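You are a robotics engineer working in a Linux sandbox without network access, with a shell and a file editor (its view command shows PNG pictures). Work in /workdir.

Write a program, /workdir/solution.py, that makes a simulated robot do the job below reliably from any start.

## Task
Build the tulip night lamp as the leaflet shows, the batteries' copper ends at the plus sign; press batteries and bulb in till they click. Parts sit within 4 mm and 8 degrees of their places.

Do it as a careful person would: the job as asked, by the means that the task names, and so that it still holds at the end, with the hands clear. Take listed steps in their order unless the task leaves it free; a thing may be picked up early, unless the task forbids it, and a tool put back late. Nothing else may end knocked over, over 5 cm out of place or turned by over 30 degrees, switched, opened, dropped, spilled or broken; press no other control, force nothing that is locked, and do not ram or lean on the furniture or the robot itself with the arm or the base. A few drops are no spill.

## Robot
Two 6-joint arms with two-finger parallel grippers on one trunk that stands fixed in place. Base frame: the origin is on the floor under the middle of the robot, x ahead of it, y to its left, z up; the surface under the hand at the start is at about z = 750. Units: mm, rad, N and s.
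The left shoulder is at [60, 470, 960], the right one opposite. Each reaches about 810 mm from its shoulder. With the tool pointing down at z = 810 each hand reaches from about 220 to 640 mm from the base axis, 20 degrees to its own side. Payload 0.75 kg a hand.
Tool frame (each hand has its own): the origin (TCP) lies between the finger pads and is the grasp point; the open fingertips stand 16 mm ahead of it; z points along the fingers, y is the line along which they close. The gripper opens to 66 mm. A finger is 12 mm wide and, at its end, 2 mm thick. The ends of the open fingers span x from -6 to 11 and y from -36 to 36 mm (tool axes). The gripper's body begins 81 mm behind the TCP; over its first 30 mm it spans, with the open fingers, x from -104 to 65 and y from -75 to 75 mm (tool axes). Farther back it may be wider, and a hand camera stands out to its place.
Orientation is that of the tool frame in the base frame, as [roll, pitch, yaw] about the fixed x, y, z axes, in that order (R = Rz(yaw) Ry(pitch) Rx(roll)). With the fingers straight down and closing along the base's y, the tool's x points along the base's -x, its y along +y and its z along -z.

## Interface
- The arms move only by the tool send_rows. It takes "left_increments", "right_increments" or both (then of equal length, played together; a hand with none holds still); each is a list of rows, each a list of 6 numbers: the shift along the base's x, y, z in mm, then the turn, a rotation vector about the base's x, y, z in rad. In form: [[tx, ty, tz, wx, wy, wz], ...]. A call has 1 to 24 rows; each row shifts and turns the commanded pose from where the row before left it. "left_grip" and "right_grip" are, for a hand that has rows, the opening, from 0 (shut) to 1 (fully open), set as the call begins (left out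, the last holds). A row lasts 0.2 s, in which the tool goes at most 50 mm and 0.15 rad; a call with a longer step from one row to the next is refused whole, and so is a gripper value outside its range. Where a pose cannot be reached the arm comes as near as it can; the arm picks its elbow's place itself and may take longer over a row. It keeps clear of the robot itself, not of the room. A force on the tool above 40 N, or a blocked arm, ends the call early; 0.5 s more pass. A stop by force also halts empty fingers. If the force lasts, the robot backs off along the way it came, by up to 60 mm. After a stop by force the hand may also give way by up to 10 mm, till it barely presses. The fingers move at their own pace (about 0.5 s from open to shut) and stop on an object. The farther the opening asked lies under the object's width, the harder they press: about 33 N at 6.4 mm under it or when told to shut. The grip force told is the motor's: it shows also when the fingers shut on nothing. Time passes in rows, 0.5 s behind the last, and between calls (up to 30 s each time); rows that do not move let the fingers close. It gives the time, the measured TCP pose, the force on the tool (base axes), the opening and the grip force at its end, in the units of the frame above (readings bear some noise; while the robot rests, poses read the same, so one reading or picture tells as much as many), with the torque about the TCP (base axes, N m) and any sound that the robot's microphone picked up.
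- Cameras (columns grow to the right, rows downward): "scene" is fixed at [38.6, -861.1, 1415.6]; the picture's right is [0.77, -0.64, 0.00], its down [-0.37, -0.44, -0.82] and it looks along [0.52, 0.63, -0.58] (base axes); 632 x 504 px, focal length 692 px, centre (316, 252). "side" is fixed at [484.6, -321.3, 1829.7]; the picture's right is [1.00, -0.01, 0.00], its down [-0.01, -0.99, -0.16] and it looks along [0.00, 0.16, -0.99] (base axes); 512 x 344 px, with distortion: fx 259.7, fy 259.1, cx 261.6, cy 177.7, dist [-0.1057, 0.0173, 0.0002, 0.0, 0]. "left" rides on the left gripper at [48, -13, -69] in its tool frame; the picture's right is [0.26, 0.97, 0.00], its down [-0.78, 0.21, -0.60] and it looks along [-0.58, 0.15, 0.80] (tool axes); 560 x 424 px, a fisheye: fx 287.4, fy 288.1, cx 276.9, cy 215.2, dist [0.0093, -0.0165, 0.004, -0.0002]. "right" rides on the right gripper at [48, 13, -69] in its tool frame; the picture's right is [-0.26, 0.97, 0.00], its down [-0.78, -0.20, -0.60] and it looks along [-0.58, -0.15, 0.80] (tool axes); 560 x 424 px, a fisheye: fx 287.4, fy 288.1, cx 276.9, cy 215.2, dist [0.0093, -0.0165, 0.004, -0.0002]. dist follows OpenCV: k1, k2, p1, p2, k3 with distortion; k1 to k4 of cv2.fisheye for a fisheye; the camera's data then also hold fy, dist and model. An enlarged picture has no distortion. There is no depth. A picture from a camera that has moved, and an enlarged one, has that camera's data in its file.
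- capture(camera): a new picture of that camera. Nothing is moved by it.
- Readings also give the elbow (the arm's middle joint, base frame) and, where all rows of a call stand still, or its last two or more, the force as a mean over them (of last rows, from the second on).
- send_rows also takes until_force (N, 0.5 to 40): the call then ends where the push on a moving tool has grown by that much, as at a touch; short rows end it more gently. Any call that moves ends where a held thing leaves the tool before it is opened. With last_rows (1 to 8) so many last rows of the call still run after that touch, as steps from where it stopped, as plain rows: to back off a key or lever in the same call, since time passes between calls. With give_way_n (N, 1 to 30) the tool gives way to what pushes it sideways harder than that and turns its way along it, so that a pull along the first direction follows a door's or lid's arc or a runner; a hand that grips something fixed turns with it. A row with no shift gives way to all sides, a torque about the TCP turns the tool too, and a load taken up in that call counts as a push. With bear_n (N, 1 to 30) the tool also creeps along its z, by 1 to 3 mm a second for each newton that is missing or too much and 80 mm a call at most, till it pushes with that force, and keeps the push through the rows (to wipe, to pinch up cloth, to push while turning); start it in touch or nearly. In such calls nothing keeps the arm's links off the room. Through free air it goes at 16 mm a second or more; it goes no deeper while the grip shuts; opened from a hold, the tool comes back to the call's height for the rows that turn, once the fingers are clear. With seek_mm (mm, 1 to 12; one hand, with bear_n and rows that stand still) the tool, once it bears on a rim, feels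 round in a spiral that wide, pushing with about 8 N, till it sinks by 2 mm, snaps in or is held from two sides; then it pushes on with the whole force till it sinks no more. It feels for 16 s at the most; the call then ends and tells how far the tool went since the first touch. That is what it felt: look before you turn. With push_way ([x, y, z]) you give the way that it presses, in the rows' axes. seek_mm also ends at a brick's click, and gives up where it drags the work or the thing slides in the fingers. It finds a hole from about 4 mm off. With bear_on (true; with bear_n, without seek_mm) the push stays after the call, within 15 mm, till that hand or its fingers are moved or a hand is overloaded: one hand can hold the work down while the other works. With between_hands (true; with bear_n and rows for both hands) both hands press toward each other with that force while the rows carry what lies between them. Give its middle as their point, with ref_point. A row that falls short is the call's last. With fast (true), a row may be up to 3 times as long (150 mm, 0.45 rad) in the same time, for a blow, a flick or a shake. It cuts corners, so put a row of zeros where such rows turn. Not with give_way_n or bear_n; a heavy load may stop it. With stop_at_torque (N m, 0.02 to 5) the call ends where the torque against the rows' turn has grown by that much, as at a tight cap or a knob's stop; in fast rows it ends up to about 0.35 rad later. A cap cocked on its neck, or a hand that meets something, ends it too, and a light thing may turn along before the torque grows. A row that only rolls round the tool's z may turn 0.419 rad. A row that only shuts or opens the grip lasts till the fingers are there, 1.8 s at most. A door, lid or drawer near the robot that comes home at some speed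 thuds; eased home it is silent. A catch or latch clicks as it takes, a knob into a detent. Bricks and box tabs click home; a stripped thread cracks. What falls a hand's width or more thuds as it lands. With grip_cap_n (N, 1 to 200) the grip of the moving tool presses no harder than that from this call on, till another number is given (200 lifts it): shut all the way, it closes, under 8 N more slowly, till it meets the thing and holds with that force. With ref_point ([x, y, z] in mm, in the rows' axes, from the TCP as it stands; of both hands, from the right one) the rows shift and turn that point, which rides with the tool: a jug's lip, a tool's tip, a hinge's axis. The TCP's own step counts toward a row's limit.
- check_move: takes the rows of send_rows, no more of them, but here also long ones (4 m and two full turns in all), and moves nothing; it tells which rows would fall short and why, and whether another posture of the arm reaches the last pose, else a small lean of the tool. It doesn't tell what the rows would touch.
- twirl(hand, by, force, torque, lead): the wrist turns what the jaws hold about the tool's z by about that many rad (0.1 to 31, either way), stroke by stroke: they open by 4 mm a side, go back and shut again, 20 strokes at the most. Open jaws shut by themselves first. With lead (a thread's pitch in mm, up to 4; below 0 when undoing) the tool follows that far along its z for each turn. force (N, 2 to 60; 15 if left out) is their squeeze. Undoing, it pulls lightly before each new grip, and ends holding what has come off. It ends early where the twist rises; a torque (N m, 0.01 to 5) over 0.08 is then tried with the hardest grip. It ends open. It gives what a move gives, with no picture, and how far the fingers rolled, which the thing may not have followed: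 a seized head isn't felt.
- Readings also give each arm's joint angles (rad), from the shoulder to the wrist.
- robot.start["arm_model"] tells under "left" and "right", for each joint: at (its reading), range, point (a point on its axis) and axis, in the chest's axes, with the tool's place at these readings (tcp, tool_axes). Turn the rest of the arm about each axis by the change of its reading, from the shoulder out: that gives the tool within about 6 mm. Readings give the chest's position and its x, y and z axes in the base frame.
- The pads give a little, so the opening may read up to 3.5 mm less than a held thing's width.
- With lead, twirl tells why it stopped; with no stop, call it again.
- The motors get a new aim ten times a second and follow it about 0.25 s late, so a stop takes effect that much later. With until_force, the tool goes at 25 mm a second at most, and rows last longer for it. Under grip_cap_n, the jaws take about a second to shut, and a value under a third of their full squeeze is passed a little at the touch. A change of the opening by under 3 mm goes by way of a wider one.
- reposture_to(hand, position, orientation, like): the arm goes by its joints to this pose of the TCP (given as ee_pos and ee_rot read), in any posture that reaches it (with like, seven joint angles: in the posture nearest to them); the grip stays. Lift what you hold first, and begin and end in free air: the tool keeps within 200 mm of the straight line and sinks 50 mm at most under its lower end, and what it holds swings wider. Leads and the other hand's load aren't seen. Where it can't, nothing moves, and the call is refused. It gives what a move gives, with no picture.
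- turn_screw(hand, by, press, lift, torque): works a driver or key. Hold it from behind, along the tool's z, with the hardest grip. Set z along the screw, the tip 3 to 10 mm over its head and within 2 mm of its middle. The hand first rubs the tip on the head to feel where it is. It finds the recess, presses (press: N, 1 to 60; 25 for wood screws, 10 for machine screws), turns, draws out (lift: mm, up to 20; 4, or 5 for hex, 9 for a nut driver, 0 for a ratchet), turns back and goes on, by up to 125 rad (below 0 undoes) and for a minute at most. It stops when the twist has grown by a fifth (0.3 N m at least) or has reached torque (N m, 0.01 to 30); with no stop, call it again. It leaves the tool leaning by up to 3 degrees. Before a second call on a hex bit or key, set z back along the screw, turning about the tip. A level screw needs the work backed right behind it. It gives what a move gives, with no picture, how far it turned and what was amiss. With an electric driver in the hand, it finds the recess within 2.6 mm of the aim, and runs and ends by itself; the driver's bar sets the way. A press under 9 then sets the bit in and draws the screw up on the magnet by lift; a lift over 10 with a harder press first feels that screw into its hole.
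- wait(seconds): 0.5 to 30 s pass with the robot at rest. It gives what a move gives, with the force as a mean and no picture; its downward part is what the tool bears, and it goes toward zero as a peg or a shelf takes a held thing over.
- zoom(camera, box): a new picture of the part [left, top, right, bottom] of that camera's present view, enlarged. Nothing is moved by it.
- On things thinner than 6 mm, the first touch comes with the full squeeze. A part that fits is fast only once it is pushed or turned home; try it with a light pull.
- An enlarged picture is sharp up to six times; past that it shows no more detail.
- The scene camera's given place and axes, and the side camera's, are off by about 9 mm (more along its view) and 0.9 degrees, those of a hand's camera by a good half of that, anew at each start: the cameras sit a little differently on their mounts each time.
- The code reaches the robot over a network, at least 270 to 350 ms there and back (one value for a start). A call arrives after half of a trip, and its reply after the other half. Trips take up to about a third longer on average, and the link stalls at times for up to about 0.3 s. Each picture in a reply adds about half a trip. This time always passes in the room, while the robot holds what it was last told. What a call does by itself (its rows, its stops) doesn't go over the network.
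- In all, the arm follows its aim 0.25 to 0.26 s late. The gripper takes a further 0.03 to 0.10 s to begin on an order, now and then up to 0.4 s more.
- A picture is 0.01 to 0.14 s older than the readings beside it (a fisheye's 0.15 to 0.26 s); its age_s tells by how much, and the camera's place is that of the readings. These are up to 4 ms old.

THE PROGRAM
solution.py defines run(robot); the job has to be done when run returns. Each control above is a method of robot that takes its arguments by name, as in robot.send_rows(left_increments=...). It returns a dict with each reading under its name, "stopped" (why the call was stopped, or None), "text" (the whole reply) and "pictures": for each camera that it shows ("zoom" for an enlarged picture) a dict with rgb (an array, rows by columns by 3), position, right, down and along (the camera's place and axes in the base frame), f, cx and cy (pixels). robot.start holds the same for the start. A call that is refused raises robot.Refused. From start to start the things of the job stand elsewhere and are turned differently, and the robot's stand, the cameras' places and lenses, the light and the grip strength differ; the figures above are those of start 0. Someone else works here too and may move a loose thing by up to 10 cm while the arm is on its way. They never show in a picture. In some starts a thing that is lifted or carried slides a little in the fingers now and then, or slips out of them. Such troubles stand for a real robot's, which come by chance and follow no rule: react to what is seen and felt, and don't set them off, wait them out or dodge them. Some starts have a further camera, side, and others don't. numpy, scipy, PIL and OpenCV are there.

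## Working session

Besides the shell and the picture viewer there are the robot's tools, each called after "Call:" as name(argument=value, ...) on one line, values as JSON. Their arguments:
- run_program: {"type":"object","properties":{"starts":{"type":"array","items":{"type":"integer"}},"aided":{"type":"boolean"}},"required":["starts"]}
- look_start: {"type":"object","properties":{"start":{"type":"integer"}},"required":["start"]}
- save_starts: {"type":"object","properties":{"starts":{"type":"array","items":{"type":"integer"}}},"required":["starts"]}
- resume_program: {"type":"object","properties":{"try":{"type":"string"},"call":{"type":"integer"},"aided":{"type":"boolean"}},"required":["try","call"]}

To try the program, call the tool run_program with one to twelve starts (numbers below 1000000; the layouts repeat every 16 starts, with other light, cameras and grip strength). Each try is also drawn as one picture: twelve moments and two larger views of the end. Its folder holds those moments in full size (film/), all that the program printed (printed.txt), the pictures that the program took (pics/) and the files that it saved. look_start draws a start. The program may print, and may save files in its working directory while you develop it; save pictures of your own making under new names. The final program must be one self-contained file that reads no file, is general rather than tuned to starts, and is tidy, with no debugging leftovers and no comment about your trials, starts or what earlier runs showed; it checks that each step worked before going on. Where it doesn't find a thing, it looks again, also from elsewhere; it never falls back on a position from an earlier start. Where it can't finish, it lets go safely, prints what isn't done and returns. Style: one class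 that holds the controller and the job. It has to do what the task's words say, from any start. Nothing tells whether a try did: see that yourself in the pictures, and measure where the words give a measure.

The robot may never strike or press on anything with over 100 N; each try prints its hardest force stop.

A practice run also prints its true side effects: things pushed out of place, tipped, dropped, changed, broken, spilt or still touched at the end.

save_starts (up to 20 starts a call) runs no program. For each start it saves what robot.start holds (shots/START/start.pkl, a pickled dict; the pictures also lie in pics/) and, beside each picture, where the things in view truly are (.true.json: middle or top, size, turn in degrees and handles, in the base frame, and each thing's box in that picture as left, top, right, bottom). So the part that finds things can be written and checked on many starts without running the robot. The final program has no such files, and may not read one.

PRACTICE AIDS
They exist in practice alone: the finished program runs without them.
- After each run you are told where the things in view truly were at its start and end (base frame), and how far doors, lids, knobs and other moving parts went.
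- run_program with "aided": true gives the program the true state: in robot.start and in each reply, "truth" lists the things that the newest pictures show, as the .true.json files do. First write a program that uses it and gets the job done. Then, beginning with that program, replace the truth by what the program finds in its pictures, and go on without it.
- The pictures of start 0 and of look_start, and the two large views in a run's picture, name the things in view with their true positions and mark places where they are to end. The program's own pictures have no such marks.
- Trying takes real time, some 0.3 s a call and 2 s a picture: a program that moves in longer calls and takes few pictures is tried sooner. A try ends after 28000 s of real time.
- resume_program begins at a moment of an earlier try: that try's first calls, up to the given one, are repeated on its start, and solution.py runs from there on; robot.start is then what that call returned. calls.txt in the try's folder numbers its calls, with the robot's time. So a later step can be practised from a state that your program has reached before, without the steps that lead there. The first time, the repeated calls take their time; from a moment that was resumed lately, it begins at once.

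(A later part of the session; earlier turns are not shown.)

```bash
cd /workdir; cat src/f_job.py | sed -n 1,520p
```

```text
# ---------------------------------------------------------------- the job

ERROR_SPREADS = np.array([.012, .012, .012, .05, .05, .05, 4, 4, 4, .01, .01, .01, 5, 5, 1.5])
STOCK = {'tulip': 3, 'deck': 1, 'dome': 1, 'battery': 2, 'bulb': 1, 'ring': 1}
LOOKOUTS = {'left': (260, 70), 'right': (-520, -330, -140)}
LEAFLET_PLACES = [shifted(spin(yaw), (x, y, TABLE))
                  for x, y, yaw in product(range(760, 470, -10), range(-360, 361, 20), (-.2, -.1, 0, .1, .2))]
SURE, FAIR, GONE = .68, .55, .25
FELT = .45
RECKLESS = 90
FLAT = [3, 3, .1, .001, .001, .01]
ON_TABLE = [4, 4, 3, .007, .007, .015]
LOOSE = [6, 6, 6, .1, .1, .15]
IN_HAND = [1.3, .8, 4, .04, .1, .04]


def new_thing(kind, T):
    return Record(kind=kind, shape=SHAPES[kind], T=T, seat=T, views=[], failures=[])


def middle_of(thing):
    return apply(thing.T, thing.shape.middle)


def grounded(shape, T):
    """The pose shifted so that the shape's middle is over the origin and its lowest point level with it."""
    return shifted(T, -np.r_[apply(T, shape.middle)[:2], apply(T, shape.hull)[:, 2].min()])


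def resting(thing):
    """The ways a part may next rest on a level surface at the origin; only an overturned ring has more than one."""
    rests = [rest for rest, _ in thing.shape.rests]
    rests = rests[:1] if len(rests) == 1 or thing.kind == 'ring' and thing.T[2, 2] > -.4 else rests[:0:-1]
    return [grounded(thing.shape, np.eye(4) if rest[2, 2] > .9 else rest) for rest in rests]


def slipped(stopped):
    return 'left the tool' in str(stopped)


def misplacement(shape, T, seat):
    """How far, in mm and degrees, a part at T is from a seat."""
    off = inv(seat) @ T
    turn = 0 if shape.turns == ROUND else abs(wrap(yaw_of(off), 2 * np.pi / shape.turns))
    return norm(off[:3, 3]), np.degrees(max(angle(off[:3, 2], Z), turn))


def sits(thing, seat):
    shift, turn = misplacement(thing.shape, thing.T, seat)
    return shift < (2 if HANDLING[thing.kind].push else 4) and turn < (7 if thing.shape.turns == ROUND else 5.5)


class LampBuilder:
    """Moves the arms, keeps track of the things on the table and builds the lamp."""

    def __init__(self, robot):
        self.robot = robot
        self.arms = [Record(name=hand, shoulder=SHOULDERS[hand], slack=np.zeros(6), error=np.zeros(15), load=None,
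                            lag=np.zeros(6), parked=False) for hand in ('right', 'left')]
        self.things = [new_thing('stand', np.eye(4)), new_thing('unseen', np.eye(4))]
        self.lamp, self.sightings, self.discord, self.clicked = [], [], 0, False
        self.floor = 945.
        self.random = np.random.default_rng(0)
        self.read(robot.start)
        for arm, other in zip(self.arms, self.arms[::-1]):
            picture = robot.start['pictures'][arm.name]
            arm.other, arm.lens, arm.size = other, lens_of(picture), picture['rgb'].shape[:2]
            arm.mount, arm.gains = inv(self.tool(arm)) @ camera_of(picture), colour_gains(picture['rgb'])

    # ------------------------------------------------------------ moving

    def read(self, reply):
        self.reply = reply
        self.clicked |= any(sound in str(reply.get('heard')) for sound in ('click', 'snap'))
        for arm in self.arms:
            arm.q, arm.gap = joints_read(arm.name, reply), reply[arm.name + '_finger_gap']
            arm.push, arm.squeeze = reply[arm.name + '_force'][2], reply[arm.name + '_grip_force']

    def joints(self, arm):
        return arm.q + arm.error[:6]

    def tool(self, arm):
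        return forward(arm.shoulder, self.joints(arm))

    def mount(self, arm):
        return arm.mount @ twist(arm.error[6:12])

    def send(self, arm, rows, gap=None, **options):
        """Plays rows on one arm, and sets its opening; gives the reason if they were stopped.

        The robot may report a lightly pinched part as gone while it is still held; the next look settles that.
        """
        if gap is not None:
            options[arm.name + '_grip'] = float(np.clip(gap / OPEN, 0, 1))
        arm.parked, start = False, self.tool(arm)
        for first in range(0, len(rows), 24):
            options[arm.name + '_increments'] = np.round(rows[first:first + 24], 5).tolist()
            self.read(self.robot.send_rows(**options))
            self.trace('send', arm, rows)
            stopped, options = self.reply['stopped'], {}
            if arm.load and (arm.gap < 3 or slipped(stopped) and not HANDLING[arm.load.kind].shut):
                self.lose(arm)
            if stopped:
                arm.slack, arm.lag = np.zeros((2, 6))
                return stopped
        arm.lag = arm.lag + np.sum(rows, 0) - step_between(start, self.tool(arm))
        return None

    def follow(self, arm, path, gap=None):
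        """Runs through joint angles; each joint's aim leads by its dead band, so that it does not stick."""
        q, rows = self.joints(arm), []
        aim = forward(arm.shoulder, q + arm.slack)
        for goal in path:
            moves = abs(goal - q) > 1.5e-3
            arm.slack = np.where(moves, np.sign(goal - q) * dead_band(arm.shoulder, goal), arm.slack)
            q, before = np.where(moves, goal, q), aim
            aim = forward(arm.shoulder, q + arm.slack)
            row = step_between(before, aim)
            count = int(max(norm(row[:3]) / 48, norm(row[3:]) / .145)) + 1
            rows += [row / count] * count
        stopped = self.send(arm, rows + [np.zeros(6)], gap)
        if slipped(stopped) and arm.load and path:
            return self.follow(arm, path[norm(path - self.joints(arm), axis=1).argmin() + 1:])
        return stopped

    def line(self, arm, poses, step=10.):
        """Joint angles that take the tool along straight lines through the poses."""
        path = []
        for start, goal in zip(poses, poses[1:]):
            count = int(norm(step_between(start, goal) * [1, 1, 1, 200, 200, 200]) / step) + 1
            path += [inverse(arm.shoulder, between(start, goal, k / count)) for k in range(1, count + 1)]
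        return path

    def rise(self, arm, height):
        start = self.tool(arm)
        return self.follow(arm, self.line(arm, [start, shifted(start, Z * height)]))

    def nudge(self, arm, shift):
        """Shifts the tool without turning it, which the arm does most finely."""
        count = int(norm(shift) / 6) + 1
        stopped = self.send(arm, [np.r_[shift / count, 0, 0, 0]] * count + [np.zeros(6)])
        return None if slipped(stopped) and arm.load else stopped

    def glide(self, arm, goal, point, within):
        """Comes down on a slant until a point that rides with the tool is over the place where the goal puts it.

        A joint that turns back sticks at first, so a goal that has been passed is flown at anew.
        """
        if strain(arm.shoulder, goal, .07) == np.inf:
            return False
        rates, way = slant(arm.shoulder, goal)
        for attempt in range(12):
            now, allowed = self.tool(arm), within * (1 + attempt / 8)
            shift = apply(goal, point) - apply(now, point)
            ahead = (inverse(arm.shoulder, shifted(now, shift - 1.5 * Z)) - self.joints(arm))[:3] / rates
            skewed = norm(step_between(now, goal)[3:]) > .026 + .003 * attempt
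            if np.hypot(*shift[:2]) < allowed and -5 < shift[2] < 3 and not skewed:
                return True
            if skewed or ahead.min() < -2 * within:
                poses = [now, shifted(goal, -np.clip(ahead.max(), 20, 30) * way), shifted(goal, -8 * way)]
                stopped = self.follow(arm, self.line(arm, poses, 7))
            else:
                short = np.clip(.35 * ahead.min(), 0, 4) if norm(shift) > 5 else 0
                stopped = self.nudge(arm, shift - way * short)
            if stopped or arm.push > 9:
                break
        return False

    def sink(self, arm, goal, point, step, force=5):
        """Goes straight down to the goal in steps; gives the height above it at which something held it up."""
        arm.lag, self.clicked = np.zeros(6), False
        left = whole = apply(goal, point) - apply(self.tool(arm), point)
        for _ in range(int(abs(whole[2]) / step) + 5):
            drop = -left[2] / np.ceil(max(-left[2], .1) / step)
            behind = .2 * min(0, whole[2] - left[2] + 30) - arm.lag[2]
            if drop < .7 or behind > (4 if arm.push > force else 13) or self.clicked:
                break
            stopped = self.nudge(arm, np.r_[np.clip(left[:2], -.25 * drop, .25 * drop), -drop])
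            left = apply(goal, point) - apply(self.tool(arm), point)
            if stopped:
                break
        return -left[2]

    def relax(self, arm):
        """Takes back the push that has built up since the tool began to sink."""
        if arm.lag[2] < -1.5:
            self.send(arm, [-arm.lag / 3] * 3)

    def balls(self, arm, gap=None):
        """Balls that fill the gripper, at its opening or the given one, and its load."""
        balls = gripper(arm.name, round(gap or arm.gap))
        if arm.load is None:
            return balls
        skin = apply(arm.held, arm.load.shape.skin)
        return np.vstack([balls, np.c_[skin, np.ones(len(skin))]])

    def besides(self, *things):
        """Everything that stands on the table but these."""
        skip = things + tuple(arm.load for arm in self.arms)
        return [thing for thing in self.things if all(thing is not other for other in skip)]

    def clearance(self, arm, tools, gap=None):
        """For each tool pose, the least gap between the arm with its load and everything else."""
        own = arm_balls(arm.shoulder, tools, self.balls(arm, gap))
        theirs = arm_balls(arm.other.shoulder, self.tool(arm.other)[None], self.balls(arm.other))[0]
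        large, theirs = own[:, own[0, :, 3] > 8, None], theirs[theirs[:, 3] > 8]
        apart = norm(large[..., :3] - theirs[:, :3], axis=3) - large[..., 3] - theirs[:, 3]
        return np.minimum(room(own, self.besides(), self.floor).min(1), apart.min((1, 2)) - 25)

    def raised(self, arm, T, level):
        """The tool's pose lifted to a level, and drawn in as far as that takes."""
        inward = unit((arm.shoulder - T[:3, 3]) * (1, 1, 0))
        poses = np.array([shifted(T, Z * max(0, level - T[2, 3]) + inward * back) for back in range(0, 200, 10)])
        return poses[np.argmax(strain(arm.shoulder, poses) < np.inf)]

    def unfold(self, arm):
        """Bends an elbow that is stretched past straight, which rows cannot do."""
        now = self.tool(arm)
        nearer = shifted(now, 50 * unit((arm.shoulder - now[:3, 3]) * (1, 1, 0)))
        q = inverse(arm.shoulder, self.raised(arm, nearer, now[2, 3] + 20)) - arm.error[:6]
        goal = forward(SHOULDERS[arm.name], q)
        self.read(self.robot.reposture_to(hand=arm.name, position=goal[:3, 3].tolist(),
                                          orientation=Rotation.from_matrix(goal[:3, :3]).as_euler('xyz').tolist(),
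                                          like=np.insert(q * JOINT_SIGNS[arm.name], 2, 0).tolist()))
        self.trace('unfolded', arm.q, q)
        arm.slack = np.zeros(6)

    def travel(self, arm, goal, then=(), gap=None):
        """Goes to a pose through free air, by the lowest way that keeps clear, and then along a path."""
        for _ in range(3):
            if arm.q[2] < LOWEST[2]:
                self.unfold(arm)
        ends, routes = np.array([self.tool(arm), goal]), []
        at_ends = self.clearance(arm, ends, gap)
        for level in range(790, 1200, 25):
            vias = np.array([ends[0], self.raised(arm, ends[0], level), self.raised(arm, goal, level), goal])
            vias = np.clip(inverse(arm.shoulder, vias), LOWEST - .1, HIGHEST + .1)
            path = sweep(arm.shoulder, vias, 28 if arm.load else 40) + [vias[-1]]
            tools = np.array([forward(arm.shoulder, q) for q in path])
            away = norm(tools[:, None, :3, 3] - ends[:, :3, 3], axis=2)
            wanted = np.minimum(25, (at_ends - 2 + .15 * away).min(1))
            routes.append((min(0, (self.clearance(arm, tools, gap) - wanted).min()), -level, path))
            if routes[-1][0] == 0:
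                break
        return self.follow(arm, max(routes)[2] + list(then), gap)

    def fly_in(self, arm, goal, height, gap=None):
        """Travels to a height over the goal and starts down the slant toward it."""
        way = slant(arm.shoulder, goal)[1]
        poses = [shifted(goal, -24 * way + Z * max(0, height - 24)), shifted(goal, -24 * way), shifted(goal, -13 * way)]
        return self.travel(arm, poses[0], self.line(arm, poses, 14), gap)

    def park(self, arm):
        if not arm.parked:
            self.travel(arm, pose(DOWN, (290, arm.shoulder[1] * .92, 1075)))
            arm.parked = True

    # ------------------------------------------------------------ looking

    def look(self, arm, points=None, margin=0.):
        """A view from a hand's camera: the whole of it, or enlarged on some points and a margin around them."""
        view = Record(arm=arm, q=arm.q, lens=arm.lens, T=self.tool(arm) @ self.mount(arm), tints={},
                      mask=finger_mask(arm.lens, self.mount(arm), arm.gap, arm.size))
        if points is None:
            picture = self.robot.capture(camera=arm.name)['pictures'][arm.name]
        else:
            size = np.array(arm.size[::-1])
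            pixels = np.clip(pixels_of(view, points), 0, size)
            spare = arm.lens.f[0] * margin / norm(points.mean(0) - view.T[:3, 3])
            half = np.clip(np.ptp(pixels, axis=0).max() / 2 + spare, 46, 180)
            centre = np.clip((pixels.min(0) + pixels.max(0)) / 2, half, size - half)
            corners = [int(c) for c in np.r_[centre - half, centre + half]]
            picture = self.robot.zoom(camera=arm.name, box=corners)['pictures']['zoom']
            view.lens = lens_of(picture)
            grid = np.stack(np.meshgrid(*(np.arange(n) for n in picture['rgb'].shape[1::-1])), -1)
            view.mask = sample(view.mask, project(arm.lens, rays_of(view, grid) @ view.T[:3, :3]))
        view.tone = cv2.GaussianBlur(picture['rgb'] * arm.gains, (0, 0), .6)
        self.trace('look', view)
        return view

    def look_at(self, arm, things, margin):
        return self.look(arm, np.vstack([apply(thing.T, thing.shape.hull) for thing in things]), margin)

    def hiding(self, thing=None):
        """The shapes that may hide a thing."""
        for arm in self.arms:
            if arm.load:
                arm.load.T = self.tool(arm) @ arm.held
        return [(other.shape, other.T) for other in self.things
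                if other is not thing and other.kind not in ('stand', 'unseen')]

    def vantages(self, arm, point, near, far, aside=0.):
        """Free postures from which the camera sees the point past the fingers, each with its strain and its ray."""
        mount, found = self.mount(arm), []
        heading = np.arctan2(*(point - arm.shoulder)[1::-1])
        ranges = [(-2.6, 2.6), (-.5, 1.), (-.4, .4), (-aside, aside), (-.4 - aside / 4, -.35), (near, far)]
        for yaw, tilt, lean, across, down, reach in self.random.uniform(*np.transpose(ranges), (700, 6)):
            R = rot(Z * (heading + yaw)) @ rot([lean, -tilt, 0]) @ DOWN
            ray = R @ mount[:3, :3] @ unit(np.array([across, down, 1]))
            if ray[2] < -.5:
                found.append(Record(T=pose(R, point - reach * ray - R @ mount[:3, 3]), ray=ray, reach=reach))
        tools = np.array([v.T for v in found])
        for v, q, cost in zip(found, inverse(arm.shoulder, tools), strain(arm.shoulder, tools)):
            v.q, v.cost = q, cost
        return [v for v, gap in zip(found, self.clearance(arm, tools, OPEN)) if gap > 20 and v.cost < 4]

    def survey(self, arms):
        """Yields whole views of the table from above; each further round strays more from the usual lookouts."""
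        for stray, arm in product((0, .5, 1), arms):
            self.park(arm.other)
            lookouts = sorted(LOOKOUTS[arm.name], key=lambda y: abs(y - self.tool(arm)[1, 3]))
            for y, tilt in product(lookouts, (0, .33, .66)):
                x, across, yaw = self.random.uniform(-1, 1, 3) * stray * (40, 80, .8)
                R = rot(Z * (.2 * np.arctan2(y - arm.shoulder[1], 240) + yaw)) @ rot(-Y * tilt) @ DOWN
                self.travel(arm, pose(R, (310 + 100 * tilt + x, y + across, 1075)), gap=4)
                yield self.look(arm)

    def detect(self, view, kind, thing=None):
        """Looks closely at the likeliest unexplained patches of a kind's colour; gives the best that is one.

        A part that has gone astray may rest in any way, and on top of something.
        """
        shape, others, results = SHAPES[kind], self.hiding(thing), []
        (colour, radius, patch), astray = shape.sign, thing is not None and kind in STOCK and not self.built(thing)
        for level, (rest, headings) in product((0, 26, 52), shape.rests) if astray else [(0, shape.rests[0])]:
            offset = apply(rest, patch)
            places = [place for place in patches(view, colour, radius, TABLE + level + offset[2])
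                      if unexplained(view, place, colour, others)
                      and (not level or room(np.r_[place, shape.radius], self.besides(thing), 0, 1) < 0)]
            for place in places[:3]:
                starts = [pose(p=place) @ turn @ shifted(rest, -offset) for turn in spins(headings)]
                close = self.look(view.arm, np.vstack([apply(T, shape.hull) for T in starts]), 12 + 12 * astray)
                result = recognise(close, shape, starts, 12 + radius / 4, others, [8, 8, 8, .07, .07, .15],
                                   astray or abs(rest[2, 2]) < .7)
                self.trace('fit', 'detect', new_thing(kind, starts[0]), result)
                buried = kind in STOCK and apply(result.T, shape.hull)[:, 2].min() < TABLE - 14
                if result.share > SURE and not buried:
                    results.append(result)
                    if result.share > .8 or not astray:
                        return result
        return max(results, key=lambda result: result.share, default=None)

    # ------------------------------------------------------------ calibration

    def camera(self, arm, q, error):
        return forward(SHOULDERS[arm.name] + error[12:], q + error[:6]) @ arm.mount @ twist(error[6:12])

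    def mismatch(self, sighting, error, T):
        return sighting.weight @ untwist(inv(self.camera(sighting.arm, sighting.q, error) @ sighting.seen) @ T)

    def adjust(self):
        """Solves for both arms' joint offsets, camera mounts and shoulders, and for the landmarks' places."""
        marks = list({id(s.mark): s.mark for s in self.sightings}.values())

        def unpack(x):
            errors = {arm.name: error for arm, error in zip(self.arms, x[:30].reshape(2, 15) * ERROR_SPREADS)}
            return errors, {id(mark): shifted(spin(yaw), (a, b, TABLE))
                            for mark, (a, b, yaw) in zip(marks, x[30:].reshape(-1, 3))}

        def residuals(x):
            errors, places = unpack(x)
            return np.concatenate([x[:30]] + [self.mismatch(s, errors[s.arm.name], places[id(s.mark)])
                                              for s in self.sightings])

        start = [arm.error / ERROR_SPREADS for arm in self.arms] + [np.r_[m.T[:2, 3], yaw_of(m.T)] for m in marks]
        solved = least_squares(residuals, np.concatenate(start), method='lm', ftol=1e-4)
        errors, places = unpack(solved.x)
        for arm in self.arms:
            arm.error = errors[arm.name]
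            arm.shoulder = SHOULDERS[arm.name] + arm.error[12:]
        for mark in marks:
            mark.T = places[id(mark)]
        self.discord = 2 * solved.cost

    def note_sighting(self, thing, result):
        """Adds a sighting; if it contradicts the arm's earlier ones of that landmark, it replaces them."""
        view, noise = result.view, result.doubt + np.diag([.4] * 3 + [.003] * 3) ** 2
        sighting = Record(arm=view.arm, q=view.q, kind=thing.kind, mark=thing.mark, seen=inv(view.T) @ result.T,
                          weight=np.linalg.cholesky(inv(noise)).T)
        before = self.discord
        self.sightings.append(sighting)
        self.adjust()
        self.trace('sighting', self.discord - before)
        if self.discord > before + 25:
            self.sightings = [s for s in self.sightings if s.arm is not view.arm or s.kind != thing.kind] + [sighting]
            sighting.mark = thing.mark = Record(T=result.T)
            self.adjust()
        thing.T = thing.mark.T

    def sensitivity(self, arm, q, T):
        """How a sighting of a landmark at T changes with each of the arm's errors and with the landmark's place."""
        sighting = Record(arm=arm, q=q, seen=inv(self.camera(arm, q, arm.error)) @ T, weight=np.diag([2.] * 3 + [200.] * 3))
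        return np.array([self.mismatch(sighting, arm.error + d * ERROR_SPREADS * 1e-3, T) * 1e3 for d in np.eye(15)[:12]]
                        + [sighting.weight[i] * size for i, size in ((0, 100), (1, 100), (5, 1))]).T

    def landmark(self, arm, kind):
        """Finds a large thing before the arm is calibrated."""
        for view in self.survey([arm]):
            result = self.detect(view, kind)
            if result:
                thing = new_thing(kind, result.T)
                thing.mark = Record(T=result.T)
                self.note_sighting(thing, result)
                return thing
        raise RuntimeError(f'the {kind} was not found')

    def calibrate(self, arm, thing, count):
        """Looks at a landmark from the postures that tell most about the arm's errors."""
        for _ in range(count + 7):
            rates = [self.sensitivity(arm, s.q, s.mark.T) for s in self.sightings if s.arm is arm]
            doubt = inv(np.eye(15) + sum(J.T @ J for J in rates))
            options = [v for v in self.vantages(arm, thing.T[:3, 3], 230, 450, .5)
                       if thing.T[0, 3] + v.ray[0] * 90 / v.ray[2] > 270]
            for v in options:
                J = self.sensitivity(arm, v.q - arm.error[:6], thing.T)
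                v.spread = J @ doubt @ J.T
                v.worth = np.linalg.slogdet(np.eye(6) + v.spread)[1] - .6 * abs(v.q - self.joints(arm)).max()
            if not options:
                return
            best = max(options, key=lambda v: v.worth)
            fresh = not any(s.arm is arm and s.mark is thing.mark for s in self.sightings)
            error = np.clip(np.sqrt(np.trace(best.spread[:3, :3])), 25 if fresh else 8, 45)
            self.travel(arm, best.T)
            view, spreads = self.look_at(arm, [thing], error), [error] * 3 + [error / 200] * 3
            result = recognise(view, thing.shape, [thing.T], error, [], spreads)
            self.trace('fit', 'cal', thing, result)
            if result.share < SURE:
                result = self.detect(self.look(arm), thing.kind)
            if result:
                self.note_sighting(thing, result)
            if sum(s.arm is arm and s.mark is thing.mark for s in self.sightings) >= count:
                return

    # ------------------------------------------------------------ finding things

    def take_stock(self):
        """Calibrates both arms and finds everything on the table."""
        right, left = self.arms
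        self.foot = self.landmark(right, 'foot')
        self.calibrate(right, self.foot, 6)
        self.board = self.landmark(left, 'board')
        self.calibrate(left, self.board, 4)
        self.calibrate(left, self.foot, 2)
        self.board.T = self.board.mark.T
        leaflet, scores = new_thing('leaflet', LEAFLET_PLACES[0]), 0
        self.lamp = [self.foot]
        self.things += [self.foot, self.board, leaflet] + [new_thing('tulip', self.board.T @ pose(p=p)) for p in RACK]
        for view in self.survey([left, right]):
            scores += likeness(coarser(view, leaflet.T[:3, 3], 4), leaflet.shape, LEAFLET_PLACES, 10)
            leaflet.T = LEAFLET_PLACES[np.argmax(scores)]
            for kind in STOCK:
                while kind in self.missing() and (result := self.detect(view, kind)):
                    self.things.append(new_thing(kind, result.T))
            if not self.missing():
                break
        else:
            raise RuntimeError('not found: ' + ', '.join(self.missing()))
        self.things = [thing for thing in self.things if thing.kind != 'unseen']
        self.floor = TABLE + 12
        self.find(self.foot)

    def of_kind(self, kind):
        return [thing for thing in self.things if thing.kind == kind]

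    def missing(self):
        return [kind for kind, count in STOCK.items() if len(self.of_kind(kind)) < count]

    def put(self, thing, T):
        """Notes a thing's pose, with the least turn that its symmetry allows; the parts of the lamp keep together."""
        T = max(T @ np.array(spins(thing.shape.turns)), key=lambda P: (P * thing.T)[:3, :3].sum())
        change = T @ inv(thing.T)
        for part in self.lamp if self.built(thing) else [thing]:
            part.T = change @ part.T

    def built(self, thing):
        return any(thing is part for part in self.lamp)

    def track(self, view, thing, error):
        """Refines the pose of a thing that is about where it was; tells whether it is, or None if in doubt."""
        spreads = ON_TABLE if self.built(thing) else FLAT if thing is self.board else LOOSE
        result = fit([view] + thing.views, thing.shape, thing.T, error, spreads, self.hiding(thing))
        self.trace('fit', 'track', thing, result)
        if result.share > FAIR:
            self.put(thing, result.T)
            return True
        return False if result.share < GONE and result.count > 25 else None

    def face(self, thing):
        """Brings a free camera close over a thing, with a clear line of sight from a new side."""
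        point, options = middle_of(thing), []
        near, steep = 110 + thing.shape.radius, {'foot': .97, 'tulip': .7}.get(thing.kind, .85)
        for far, arm in product((90, 260), [arm for arm in self.arms if arm.load is None]):
            for v in self.vantages(arm, point, near, near + far) if far == 90 or not options else []:
                line = point - v.ray * np.linspace(thing.shape.radius, v.reach, 16)[:, None]
                hidden = room(np.c_[line, np.linspace(.6 * thing.shape.radius, 5, 16)], self.besides(thing), 0).min() < 0
                stale = sum(5 * max(0, .9 - angle(v.ray, point - view.T[:3, 3])) + (view.arm is not arm)
                            for view in thing.views)
                effort = .3 * v.cost + .4 * abs(v.q - self.joints(arm)).max() + arm.parked + (arm.name == 'left')
                options.append((effort + 6 * abs(v.ray[2] + steep) + 4 * hidden + stale + v.reach / 100, arm, v))
        if not options:
            raise RuntimeError(f'the {thing.kind} is out of sight')
        _, arm, best = min(options, key=lambda option: option[0])
        self.park(arm.other)
        self.travel(arm, best.T, gap=OPEN)
        return arm

    def find(self, thing):
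        """Makes sure where a thing is, a slim one from two sides, and searches the table if it is not there."""
        for attempt in range(6):
            thing.views = []
            view = self.look_at(self.face(thing), [thing], 20)
            result = recognise(view, thing.shape, [thing.T], 12, self.hiding(thing), LOOSE, not self.built(thing))
            self.trace('fit', 'find', thing, result)
            if result.share > SURE - .04 * attempt:
                self.put(thing, result.T)
                if np.ptp(thing.shape.hull[:, 0]) > 50:
                    return
                thing.views = [view]
                view = self.look_at(self.face(thing), [thing], 14)
```

```bash
cd /workdir; cat src/f_job.py | sed -n 520,980p; cat src/g_run.py
```

```text
                view = self.look_at(self.face(thing), [thing], 14)
                if self.track(view, thing, 8):
                    return thing.views.append(view)
            result = self.detect(self.look(view.arm), thing.kind, thing)
            if attempt and not result:
                free = [arm for arm in self.arms if arm.load is None]
                result = next(filter(None, (self.detect(view, thing.kind, thing) for view in self.survey(free))), None)
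            if result:
                self.put(thing, result.T)
        raise RuntimeError(f'the {thing.kind} was lost')

    def find_lamp(self, busy):
        """Has the other arm find the foot anew, and then the dome or else the deck, whose holes tell the heading."""
        self.park(busy)
        self.find(self.foot)
        for part in [part for part in self.lamp if part.kind in ('deck', 'dome')][-1:]:
            self.find(part)
        self.park(busy.other)

    # ------------------------------------------------------------ planning a move

    def ease(self, thing, T, height, skew=0.):
        """For each arm and hold: its cost with the part at T and height mm above, the tool's pose and the opening.

        With a skew, the fingers come down askew around a lying part and turn it as they close.
        """
        ways, things = HANDLING[thing.kind].holds, self.besides(thing)
        if thing.shape.turns == ROUND:
            T = pose(frame(T[:3, 2], Z + .01 * X), T[:3, 3])
        poses = T @ pose(rot(X * skew), ways[0].point) @ pose(p=-ways[0].point) @ np.array(spins(thing.shape.turns))
        tools = (poses @ np.array([hold.T for hold in ways])[:, None]).reshape(-1, 4, 4)
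        gaps = [min(OPEN, hold.gap + 32 * abs(np.tan(skew))) for hold in ways]
        found = []
        for arm in self.arms:
            costs = strain(arm.shoulder, tools) + strain(arm.shoulder, shifted(tools, Z * height)) + 8 * abs(skew)
            costs[(tools[:, 2, 2] > .05) | (abs(tools[:, 2, 1]) > .45)] = np.inf
            usable = np.flatnonzero(costs < np.inf)
            if len(usable):
                own = np.array([gripper(arm.name, round(gap)) for gap in gaps])[usable // len(poses)]
                balls = arm_balls(arm.shoulder, tools[usable], own)
                sizes = balls[..., 3]
                costs[usable] += 3 * np.maximum(0, .2 * sizes - room(balls, things, enough=10)).max(1)
                costs[usable] += 4 * np.max([np.maximum(0, 1 - room(balls + (0, 0, lift, 0), things) / (3 + .6 * sizes))
                                             for lift in (4, 35)], (0, 2)) ** 2
            for hold, gap, row, options in zip(ways, gaps, costs.reshape(len(ways), -1), tools.reshape(len(ways), -1, 4, 4)):
                cost = row.min() + sum(1 + plan.cost / 5 for plan in thing.failures
                                       if plan.arm is arm and np.array_equal(plan.hold.T, hold.T))
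                found.append(Record(arm=arm, hold=hold, gap=gap, cost=cost, tool=options[row.argmin()]))
        return found

    def free_spots(self, thing):
        """Yields spots of the table or the board with room for a part: four for both arms, then two for the right."""
        edge = min(apply(large.T, large.shape.hull)[:, 0].min() for large in (self.foot, self.board))
        extent = norm(apply(resting(thing)[-1], thing.shape.hull)[:, :2], axis=1).max()
        grid = np.stack(np.broadcast_arrays(np.arange(edge - 9, 595, 3)[:, None], np.arange(-333, 334, 3), TABLE), -1)
        grid[..., 2] += 8 * (abs(apply(inv(self.board.T), grid)[..., :2]) < (115, 80)).all(-1)
        free = room(np.insert(grid + 3 * Z, 3, 0, -1), self.besides(thing), 0, 3) > 1
        spare = 3 * distance_transform_edt(np.pad(free, 1))[1:-1:2, 1:-1:2] - extent
        spots, spare = grid[::2, ::2][spare > 4], spare[spare > 4]
        tall = room(np.insert(spots + 95 * Z, 3, 0, -1), self.besides(thing), 0, 160)
        right, left = (norm(spots[:, :2] - SHOULDERS[arm.name][:2], axis=1) for arm in self.arms)
        shared = .7 * np.minimum(tall, 110) - np.maximum(np.maximum(right, left), 560)
        merit = 3 * np.minimum(spare, 12)
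        for handiness in [shared] * 4 + [tall - np.maximum(right, 420)] * 2:
            spot = spots[np.argmax(merit + handiness)]
            yield spot
            merit[norm(spots - spot, axis=1) < 60] -= 1000

    def stopovers(self, thing):
        """Poses in which a part could rest on the free spots."""
        return [shifted(turn @ rest, spot) for rest in resting(thing) for spot in self.free_spots(thing)
                for turn in spins(6)]

    def choose(self, thing, goal, taking=None):
        """How to move a part next: straight to its goal, or first to a stopover if that is much easier.

        Ways of taking it that are given are good for the move to a stopover only. A stopover at which the ring is
        not yet upright is rated by the holds that turn it further.
        """
        style = HANDLING[thing.kind]

        def plan(taking, placing, final, extra=0.):
            a, b = min(zip(taking, placing), key=lambda pair: pair[0].cost + pair[1].cost + pair[0].hold.cost)
            return Record(arm=a.arm, hold=a.hold, gap=a.gap, cost=a.cost + b.cost + a.hold.cost + extra, final=final,
                          grasp=inv(thing.T) @ a.tool, goal=b.tool @ inv(a.hold.T))

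        here, placing = self.ease(thing, thing.T, style.reach_in + 25), self.ease(thing, goal, style.hover)
        best, taking = plan(here, placing, True), taking or here
        if best.cost < 6:
            return best
        if min(way.cost for way in taking) > 5 and not style.soft and abs(thing.T[2, 2]) < .5:
            askew = [self.ease(thing, thing.T, style.reach_in + 25, skew) for skew in (-1, -.7, -.35, .35, .7, 1)]
            taking = [min(ways, key=lambda way: way.cost) for ways in zip(taking, *askew)]
        least = min(way.cost for way in taking) + min(way.cost + way.hold.cost for way in placing) + 3
        for via in self.stopovers(thing):
            if best.cost < least + 2:
                break
            there = self.ease(thing, via, style.hover)
            onward = plan(there, placing, True).cost
            if thing.kind == 'ring' and via[2, 2] < .5:
                onward = 15 * (1 - via[2, 2]) + min(way.cost for way in there if way.hold.T[2, 2] < -.9 * via[2, 2])
            best = min(best, plan(taking, there, False, onward + 3), key=lambda p: p.cost)
        return best

    # ------------------------------------------------------------ handling a part

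    def grip(self, arm, style, gap):
        """Brings the fingers to an opening, and orders it anew if a stop by force has halted them."""
        stopped = self.send(arm, np.zeros((6, 6)), gap, grip_cap_n=style.squeeze)
        if stopped:
            self.send(arm, np.zeros((8, 6)), None if slipped(stopped) else gap)

    def take_hold(self, thing, plan):
        """Closes the fingers on a part; gives the things on which it stands, or None if it was not gripped.

        Fingers that are held up beside the part are narrowed and go on.
        """
        arm, hold, style = plan.arm, plan.hold, HANDLING[thing.kind]
        before, pads = thing.T, apply(inv(hold.T), hold.point)
        self.park(arm.other)
        stopped = self.fly_in(arm, shifted(thing.T @ plan.grasp, Z * style.reach_in), 30, plan.gap)
        view = self.look_at(arm, [thing], 10)
        seen = not stopped and self.track(view, thing, 4)
        if not stopped and (seen is False or max(misplacement(thing.shape, thing.T, before)) > 10):
            return None
        bases = [other for other in self.besides(thing)
                 if room(np.r_[thing.T[:3, 3], 0], [other], 0) < 3 and self.track(view, other, 5)]
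        goal = thing.T @ plan.grasp
        over = seen and self.glide(arm, shifted(goal, Z * style.reach_in), pads, 1.)
        left = self.sink(arm, goal, pads, 10) if over else np.inf
        if 3 < left < 8:
            self.send(arm, np.zeros((3, 6)), hold.width + 1.5)
            left = self.sink(arm, goal, pads, 10)
            self.trace('narrowed', left)
        if left < 3:
            thing.views = []
            self.grip(arm, style, hold.width * style.shut)
            if -3 < hold.width - arm.gap < style.give:
                held = inv(self.tool(arm)) @ goal @ inv(hold.T)
                arm.load, arm.held = thing, shifted(held, -Y * apply(held, hold.point)[1])
                return bases
            self.send(arm, np.zeros((4, 6)), plan.gap)
        thing.failures.append(plan)
        self.rise(arm, 40)
        return None

    def pick(self, thing, plan):
        """Takes hold of a part and lifts it; tells whether it is in the hand."""
        arm, bases = plan.arm, self.take_hold(thing, plan)
        if bases is None:
            return False
        self.lift(arm, bases)
        self.aim(arm, plan.hold)
        if arm.load is None:
            thing.failures.append(plan)
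            self.send(arm, np.zeros((4, 6)), plan.gap)
            self.rise(arm, 40)
        return arm.load is not None

    def set_right(self, thing, plan):
        """Presses home a part that stands loose in its seat, or turns one that is askew; tells whether it clicked."""
        arm, style = plan.arm, HANDLING[thing.kind]
        if self.take_hold(thing, plan) is None:
            return False
        if style.push:
            self.press(arm, arm.held[:3, 3], style.push)
            self.relax(arm)
        else:
            axis = self.tool(arm)[:3, 2]
            turn = wrap(yaw_of(plan.goal) - yaw_of(thing.T), 2 * np.pi / thing.shape.turns) / axis[2]
            self.send(arm, [np.r_[0, 0, 0, axis * turn / 6]] * 6 + [np.zeros(6)])
        self.let_go(arm, thing, plan.hold.gap)
        thing.failures.append(plan)
        return self.clicked

    def push_home(self, ring, dome, seat):
        """Pushes down a ring that hangs on the knob, with a fingertip on either side where it is neither high nor low."""
        options = [(strain(arm.shoulder, shifted(T, 30 * Z)) + hold.cost + 15 * abs(T[:3, 1] @ ring.T[:3, 2]), arm, hold)
                   for arm, hold in product(self.arms, STRADDLES) for T in [dome.T @ seat @ hold.T]]
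        _, arm, hold = min(options, key=lambda option: option[0])
        tips = apply(inv(hold.T), hold.point)
        self.park(arm.other)
        self.fly_in(arm, shifted(dome.T @ seat @ hold.T, 24 * Z), 30, hold.gap)
        seen = self.track(self.look_at(arm, [ring, dome], 8), dome, 4)
        if seen and self.glide(arm, shifted(dome.T @ seat @ hold.T, 24 * Z), tips, 1.):
            left = self.sink(arm, dome.T @ seat @ hold.T, tips, 6, 12)
            self.trace('pushed', left)
            self.relax(arm)
            ring.T = dome.T @ seat
        self.rise(arm, 45)

    def lift(self, arm, bases):
        """Lifts the part in the hand, and puts it back if one of the bases on which it stood comes along.

        A standing tulip is first set upright, or it would jam in its hole.
        """
        start, T = self.tool(arm), self.tool(arm) @ arm.held
        upright = swung(start, apply(T, Z * 10), np.cross(T[:3, 2], Z) * (arm.load.kind == 'tulip' and T[2, 2] > .9))
        self.follow(arm, self.line(arm, [start, upright, shifted(upright, Z * 45)]))
        if arm.load and bases:
            self.hiding()
            view = self.look_at(arm, [arm.load], 10)
            if any(self.track(view, base, 5) is False for base in bases):
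                self.follow(arm, self.line(arm, [self.tool(arm), upright]))
                self.lose(arm)

    def lose(self, arm):
        """Notes that the part has left the hand; it is taken to be on its seat if that is near, else on the table."""
        if arm.load is None:
            return
        thing, arm.load = arm.load, None
        thing.T = self.tool(arm) @ arm.held
        if norm((thing.T - thing.seat)[:2, 3]) < 45:
            thing.T = thing.seat
        else:
            thing.T = shifted(grounded(thing.shape, thing.T), np.r_[middle_of(thing)[:2], TABLE])
        self.trace('lost', thing.kind, thing.T[:3, 3])

    def measure(self, arm, hold, view):
        """Measures the part in the hand; tells whether it was recognised.

        If its outline fits badly, it is sought as if it had slid or swung between the fingers. It has to fit
        better if the fingers do not feel it.
        """
        thing, shape = arm.load, arm.load.shape
        others = self.hiding(thing)
        if HANDLING[thing.kind].soft:
            shape = squashed(shape, arm.held[1, :3], np.clip(arm.gap / hold.width, .4, 1))
        pinch, across = apply(thing.T, hold.point), self.tool(arm)[:3, 1]
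        pivot = pose(frame(arm.held[2, :3] - thing.T[2, :3], arm.held[0, :3]), hold.point)
        results = [fit([view], shape, thing.T, 4, IN_HAND, others, pivot)]
        if results[0].share < .85:
            starts = [shifted(swung(thing.T, pinch, across * a), Z * z) for a in (-.06, .06) for z in (-6, 0, 6)]
            results += [fit([view], shape, T, 5, IN_HAND, others, pivot) for T in starts]
        if max(result.share for result in results) < SURE:
            starts = search(view, shape, [swung(thing.T, pinch, across * a) for a in np.arange(-8, 9) * .08], 9, 3)
            results += [fit([view], shape, T, 4, LOOSE, others, pivot) for T in starts]
        result = max(results, key=lambda r: r.share + r.even + .14 * (r is results[0]))
        self.trace('fit', 'held' if result is results[0] else 'slid', thing, result)
        recognised = result.share > (.5 if arm.squeeze > FELT else SURE)
        if recognised:
            thing.T = onto_stem_end(view, result.T, pinch, others) if thing.kind == 'tulip' else result.T
            arm.held = inv(self.tool(arm)) @ thing.T
            self.trace('tip', thing.T[:3, 3] - result.T[:3, 3])
        return recognised

    def aim(self, arm, hold, anchor=None, error=2.5):
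        """Looks at the part in the hand and at the anchor below it; tells whether both are where they should be.

        An anchor that is hard to see is trusted, and one that is gone is sought with the free hand. A part that
        is neither seen nor felt is lost.
        """
        if arm.load is None:
            return False
        self.hiding()
        view = self.look_at(arm, [arm.load] + [anchor] * bool(anchor), 8)
        if anchor and self.track(view, anchor, error) is False:
            self.rise(arm, HANDLING[arm.load.kind].hover)
            self.find_lamp(arm)
            return False
        measured = self.measure(arm, hold, view)
        if not measured and arm.squeeze < FELT:
            self.lose(arm)
        return measured

    def press(self, arm, point, most):
        """Presses down at a point that rides with the tool, harder and harder until it clicks."""
        J = jacobian(arm.shoulder, self.joints(arm), apply(self.tool(arm), point))
        row = jacobian(arm.shoulder, self.joints(arm)) @ (J.T @ np.r_[-2.5 * Z, 0, 0, 0] / STIFFNESS)
        for _ in range(0, most, 5):
            if self.clicked or self.send(arm, [row, row, np.zeros(6)]):
                break

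    def place(self, thing, plan, anchor):
        """Carries the part in the hand to its goal and lets go; tells whether it got there, else lays it down.

        The goal is a seat on the anchor or, with no anchor, a spot on the table.
        """
        arm, hold, style = plan.arm, plan.hold, HANDLING[thing.kind]
        seat = inv(anchor.T) @ plan.goal if anchor else plan.goal

        def goal(height):
            return shifted((anchor.T @ seat if anchor else seat) @ inv(arm.held), Z * height)

        def lead():
            return apply(arm.held, np.zeros(3) if anchor else thing.shape.middle)

        def entered():
            return apply(self.tool(arm), lead())[2] < apply(goal(style.entry - 5), lead())[2]

        def over_spot():
            stopped = self.fly_in(arm, goal(style.entry), 30)
            self.aim(arm, hold)
            return not stopped and arm.load and self.glide(arm, goal(style.entry), lead(), 3)

        def over_seat():
            top = style.mouth or style.entry
            if self.fly_in(arm, goal(top), style.hover - top) or not self.aim(arm, hold, anchor, 5):
                return False
            if style.mouth and not (self.glide(arm, goal(top), lead(), 3)
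                                    and self.sink(arm, goal(style.entry + 20), lead(), 16) < 3
                                    and self.aim(arm, hold, anchor, 4)):
                return False
            return (self.glide(arm, goal(style.entry + 7), lead(), 3) and self.aim(arm, hold, anchor)
                    and self.glide(arm, goal(style.entry), lead(), style.within))

        def threaded():
            """Eases a ring onto the knob; if its rim catches, the seat is shifted toward the side that rises."""
            if not (self.aim(arm, hold, anchor) and self.glide(arm, goal(style.entry), lead(), 1.3 * style.within)):
                return False
            for height in (style.catch + 2, style.catch - 2):
                self.sink(arm, goal(height), lead(), 4)
                if not self.aim(arm, hold, anchor):
                    return False
                off = inv(anchor.T @ seat) @ self.tool(arm) @ arm.held
                self.trace('stage', height, off[:3, 3], 57.3 * off[:2, 2])
                if norm(off[:2, 2]) > .12:
                    seat[:3, 3] -= seat[:3, :2] @ unit(off[:2, 2])
                    return False
            return True

        for attempt in range(5 if anchor else 3):
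            if over_seat() and (not style.catch or threaded()) if anchor else over_spot():
                left = self.sink(arm, goal(style.stop), lead(), 6) + style.stop
                self.trace('sunk', left)
                if anchor and style.push and (entered() or self.aim(arm, hold, anchor) and entered()):
                    self.press(arm, lead(), style.push)
                self.relax(arm)
                known = self.clicked or self.aim(arm, hold, anchor) or arm.load and not anchor
                shift, turn = misplacement(thing.shape, self.tool(arm) @ arm.held, goal(0) @ arm.held)
                self.trace('seated', known, shift, turn, self.clicked)
                allowed = 6 if not anchor else 1.5 if style.push else max(4, 4 + style.stop)
                if self.clicked or known and turn < 10 and shift < allowed or anchor and shift < style.catch:
                    self.let_go(arm, thing, hold.gap)
                    return True
            self.rise(arm, max(0, goal(style.hover)[2, 3] - self.tool(arm)[2, 3]))
            if arm.load is None:
                return False
            if anchor and attempt == 2:
                self.find_lamp(arm)
        thing.failures.append(plan)
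        self.set_down(arm)
        return False

    def let_go(self, arm, thing, gap):
        arm.load, thing.T = None, self.tool(arm) @ arm.held
        self.send(arm, np.zeros((4, 6)), gap)
        self.rise(arm, HANDLING[thing.kind].reach_in + 25)

    def set_down(self, arm):
        """Lays the part in the hand on a free spot, the way it rests there if the hold allows that, and lets go."""
        thing, now = arm.load, grounded(arm.load.shape, self.tool(arm) @ arm.held)
        at_rest = [via @ turn for via in self.stopovers(thing) for turn in spins(thing.shape.turns)]
        as_is = [shifted(turn @ now, spot) for spot in self.free_spots(thing) for turn in spins(6)]
        tools = np.array(at_rest + as_is) @ inv(arm.held)
        gaps = room(arm_balls(arm.shoulder, tools, gripper(arm.name, round(arm.gap) + 10)), self.besides()).min(1)
        costs = strain(arm.shoulder, tools) - np.minimum(gaps, 2) + 9 * (abs(tools[:, 2, 1]) > .45)
        costs[len(at_rest):] += 6
        goal, lead = tools[costs.argmin()], apply(arm.held, thing.shape.middle)
        self.fly_in(arm, shifted(goal, 12 * Z), 40)
        self.sink(arm, shifted(goal, -12 * Z), lead, 5)
        self.relax(arm)
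        self.let_go(arm, thing, min(OPEN, arm.gap + 24))

    def install(self, thing, anchor, seat):
        """Brings a part to its seat, given in the anchor's frame, and checks that it sits there."""
        for _ in range(12):
            thing.seat = anchor.T @ seat
            self.find(thing)
            if sits(thing, anchor.T @ seat) or self.advance(thing, anchor, seat):
                thing.views = []
                return self.lamp.append(thing)
        raise RuntimeError(f'the {thing.kind} is not in its place')

    def advance(self, thing, anchor, seat):
        """Makes the next move that takes a part toward its seat; tells whether it is known to be there."""
        style, off = HANDLING[thing.kind], thing.T[:3, 3] - apply(anchor.T, seat[:3, 3])
        hangs = norm(off[:2]) < 8 and off[2] > 1 and thing.T[2, 2] > .92
        if hangs and 3 < off[2] < style.catch + 3:
            self.push_home(thing, anchor, seat)
            return False
        plan = self.choose(thing, anchor.T @ seat)
        self.trace('plan', thing, plan)
        if plan.cost > RECKLESS:
            raise RuntimeError(f'the {thing.kind} cannot be reached safely')
        shift, turn = misplacement(thing.shape, thing.T, plan.goal)
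        if hangs and style.push and shift < style.entry - 5 or thing.shape.turns != ROUND and shift < 3 and turn < 25:
            return self.set_right(thing, plan)
        moved = self.pick(thing, plan) and self.place(thing, plan, anchor if plan.final else None)
        return moved and plan.final and self.check(plan.arm, thing, anchor, seat)

    def check(self, arm, thing, anchor, seat):
        """Whether a part that was just let go has clicked, or is seen on its seat."""
        thing.T = anchor.T @ seat
        view = self.look_at(arm, [thing, anchor], 8)
        anchored = self.track(view, anchor, 6) is not False
        thing.T = anchor.T @ seat
        seen = self.clicked or anchored and self.track(view, thing, 4)
        self.trace('checked', seen, *misplacement(thing.shape, thing.T, anchor.T @ seat))
        return seen and sits(thing, anchor.T @ seat)

    def make_room(self, thing, goal, coming):
        """Moves a part elsewhere if it could hardly be taken once a thing that is yet to come stands there."""
        for _ in range(3):
            taking = self.ease(thing, thing.T, HANDLING[thing.kind].reach_in + 25)
            self.things.append(coming)
            later = self.ease(thing, thing.T, HANDLING[thing.kind].reach_in + 25)
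            cramped = min(way.cost for way in later) > min(way.cost for way in taking) + 3
            plan = cramped and self.choose(thing, goal, taking)
            self.things.pop()
            if not plan or plan.final:
                return
            if thing.views and self.pick(thing, plan) and self.place(thing, plan, None):
                return
            self.find(thing)

    # ------------------------------------------------------------ the leaflet's steps

    def loose(self, kind):
        """The part of a kind that is farthest from the foot and not yet in the lamp."""
        parts = [thing for thing in self.of_kind(kind) if not self.built(thing)]
        return max(parts, key=lambda thing: norm(middle_of(thing) - middle_of(self.foot)))

    def build(self):
        self.take_stock()
        for y in (-21, 21):
            self.install(self.loose('battery'), self.foot, pose(frame(X, Z), (0, y, 19.2)))
        deck, dome, ring = (self.loose(kind) for kind in ('deck', 'dome', 'ring'))
        self.install(deck, self.foot, pose(p=Z * 30))
        self.foot.kind, self.foot.shape = 'lamp', SHAPES['lamp']
        self.install(self.loose('bulb'), deck, pose(p=Z * 10))
        for hole in sorted(DECK_HOLES, key=lambda hole: -norm(apply(deck.T, hole) - SHOULDERS['right'])):
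            self.install(self.loose('tulip'), deck, pose(p=hole + Z * 6))
        coming = new_thing('dome', self.foot.T @ pose(p=Z * 34.7))
        self.make_room(ring, coming.T @ pose(p=Z * 143), coming)
        self.install(dome, self.foot, pose(p=Z * 34.7))
        dome.T = pose(frame(dome.T[:3, 2], self.foot.T[:3, 0]), dome.T[:3, 3])
        self.install(ring, dome, pose(p=Z * 143))

    def retire(self):
        """Sets down whatever is still held, and takes the hands away."""
        for arm in self.arms:
            if arm.load:
                self.set_down(arm)
            self.park(arm)

    def undone(self):
        return [kind for kind, count in STOCK.items() if sum(part.kind == kind for part in self.lamp) < count]

    def trace(self, *what):
        pass

def run(robot):
    builder = LampBuilder(robot)
    try:
        builder.build()
    except Exception as trouble:
        print(f'Stopped: {trouble}. Not in the lamp: {", ".join(builder.undone())}.')
    builder.retire()
```

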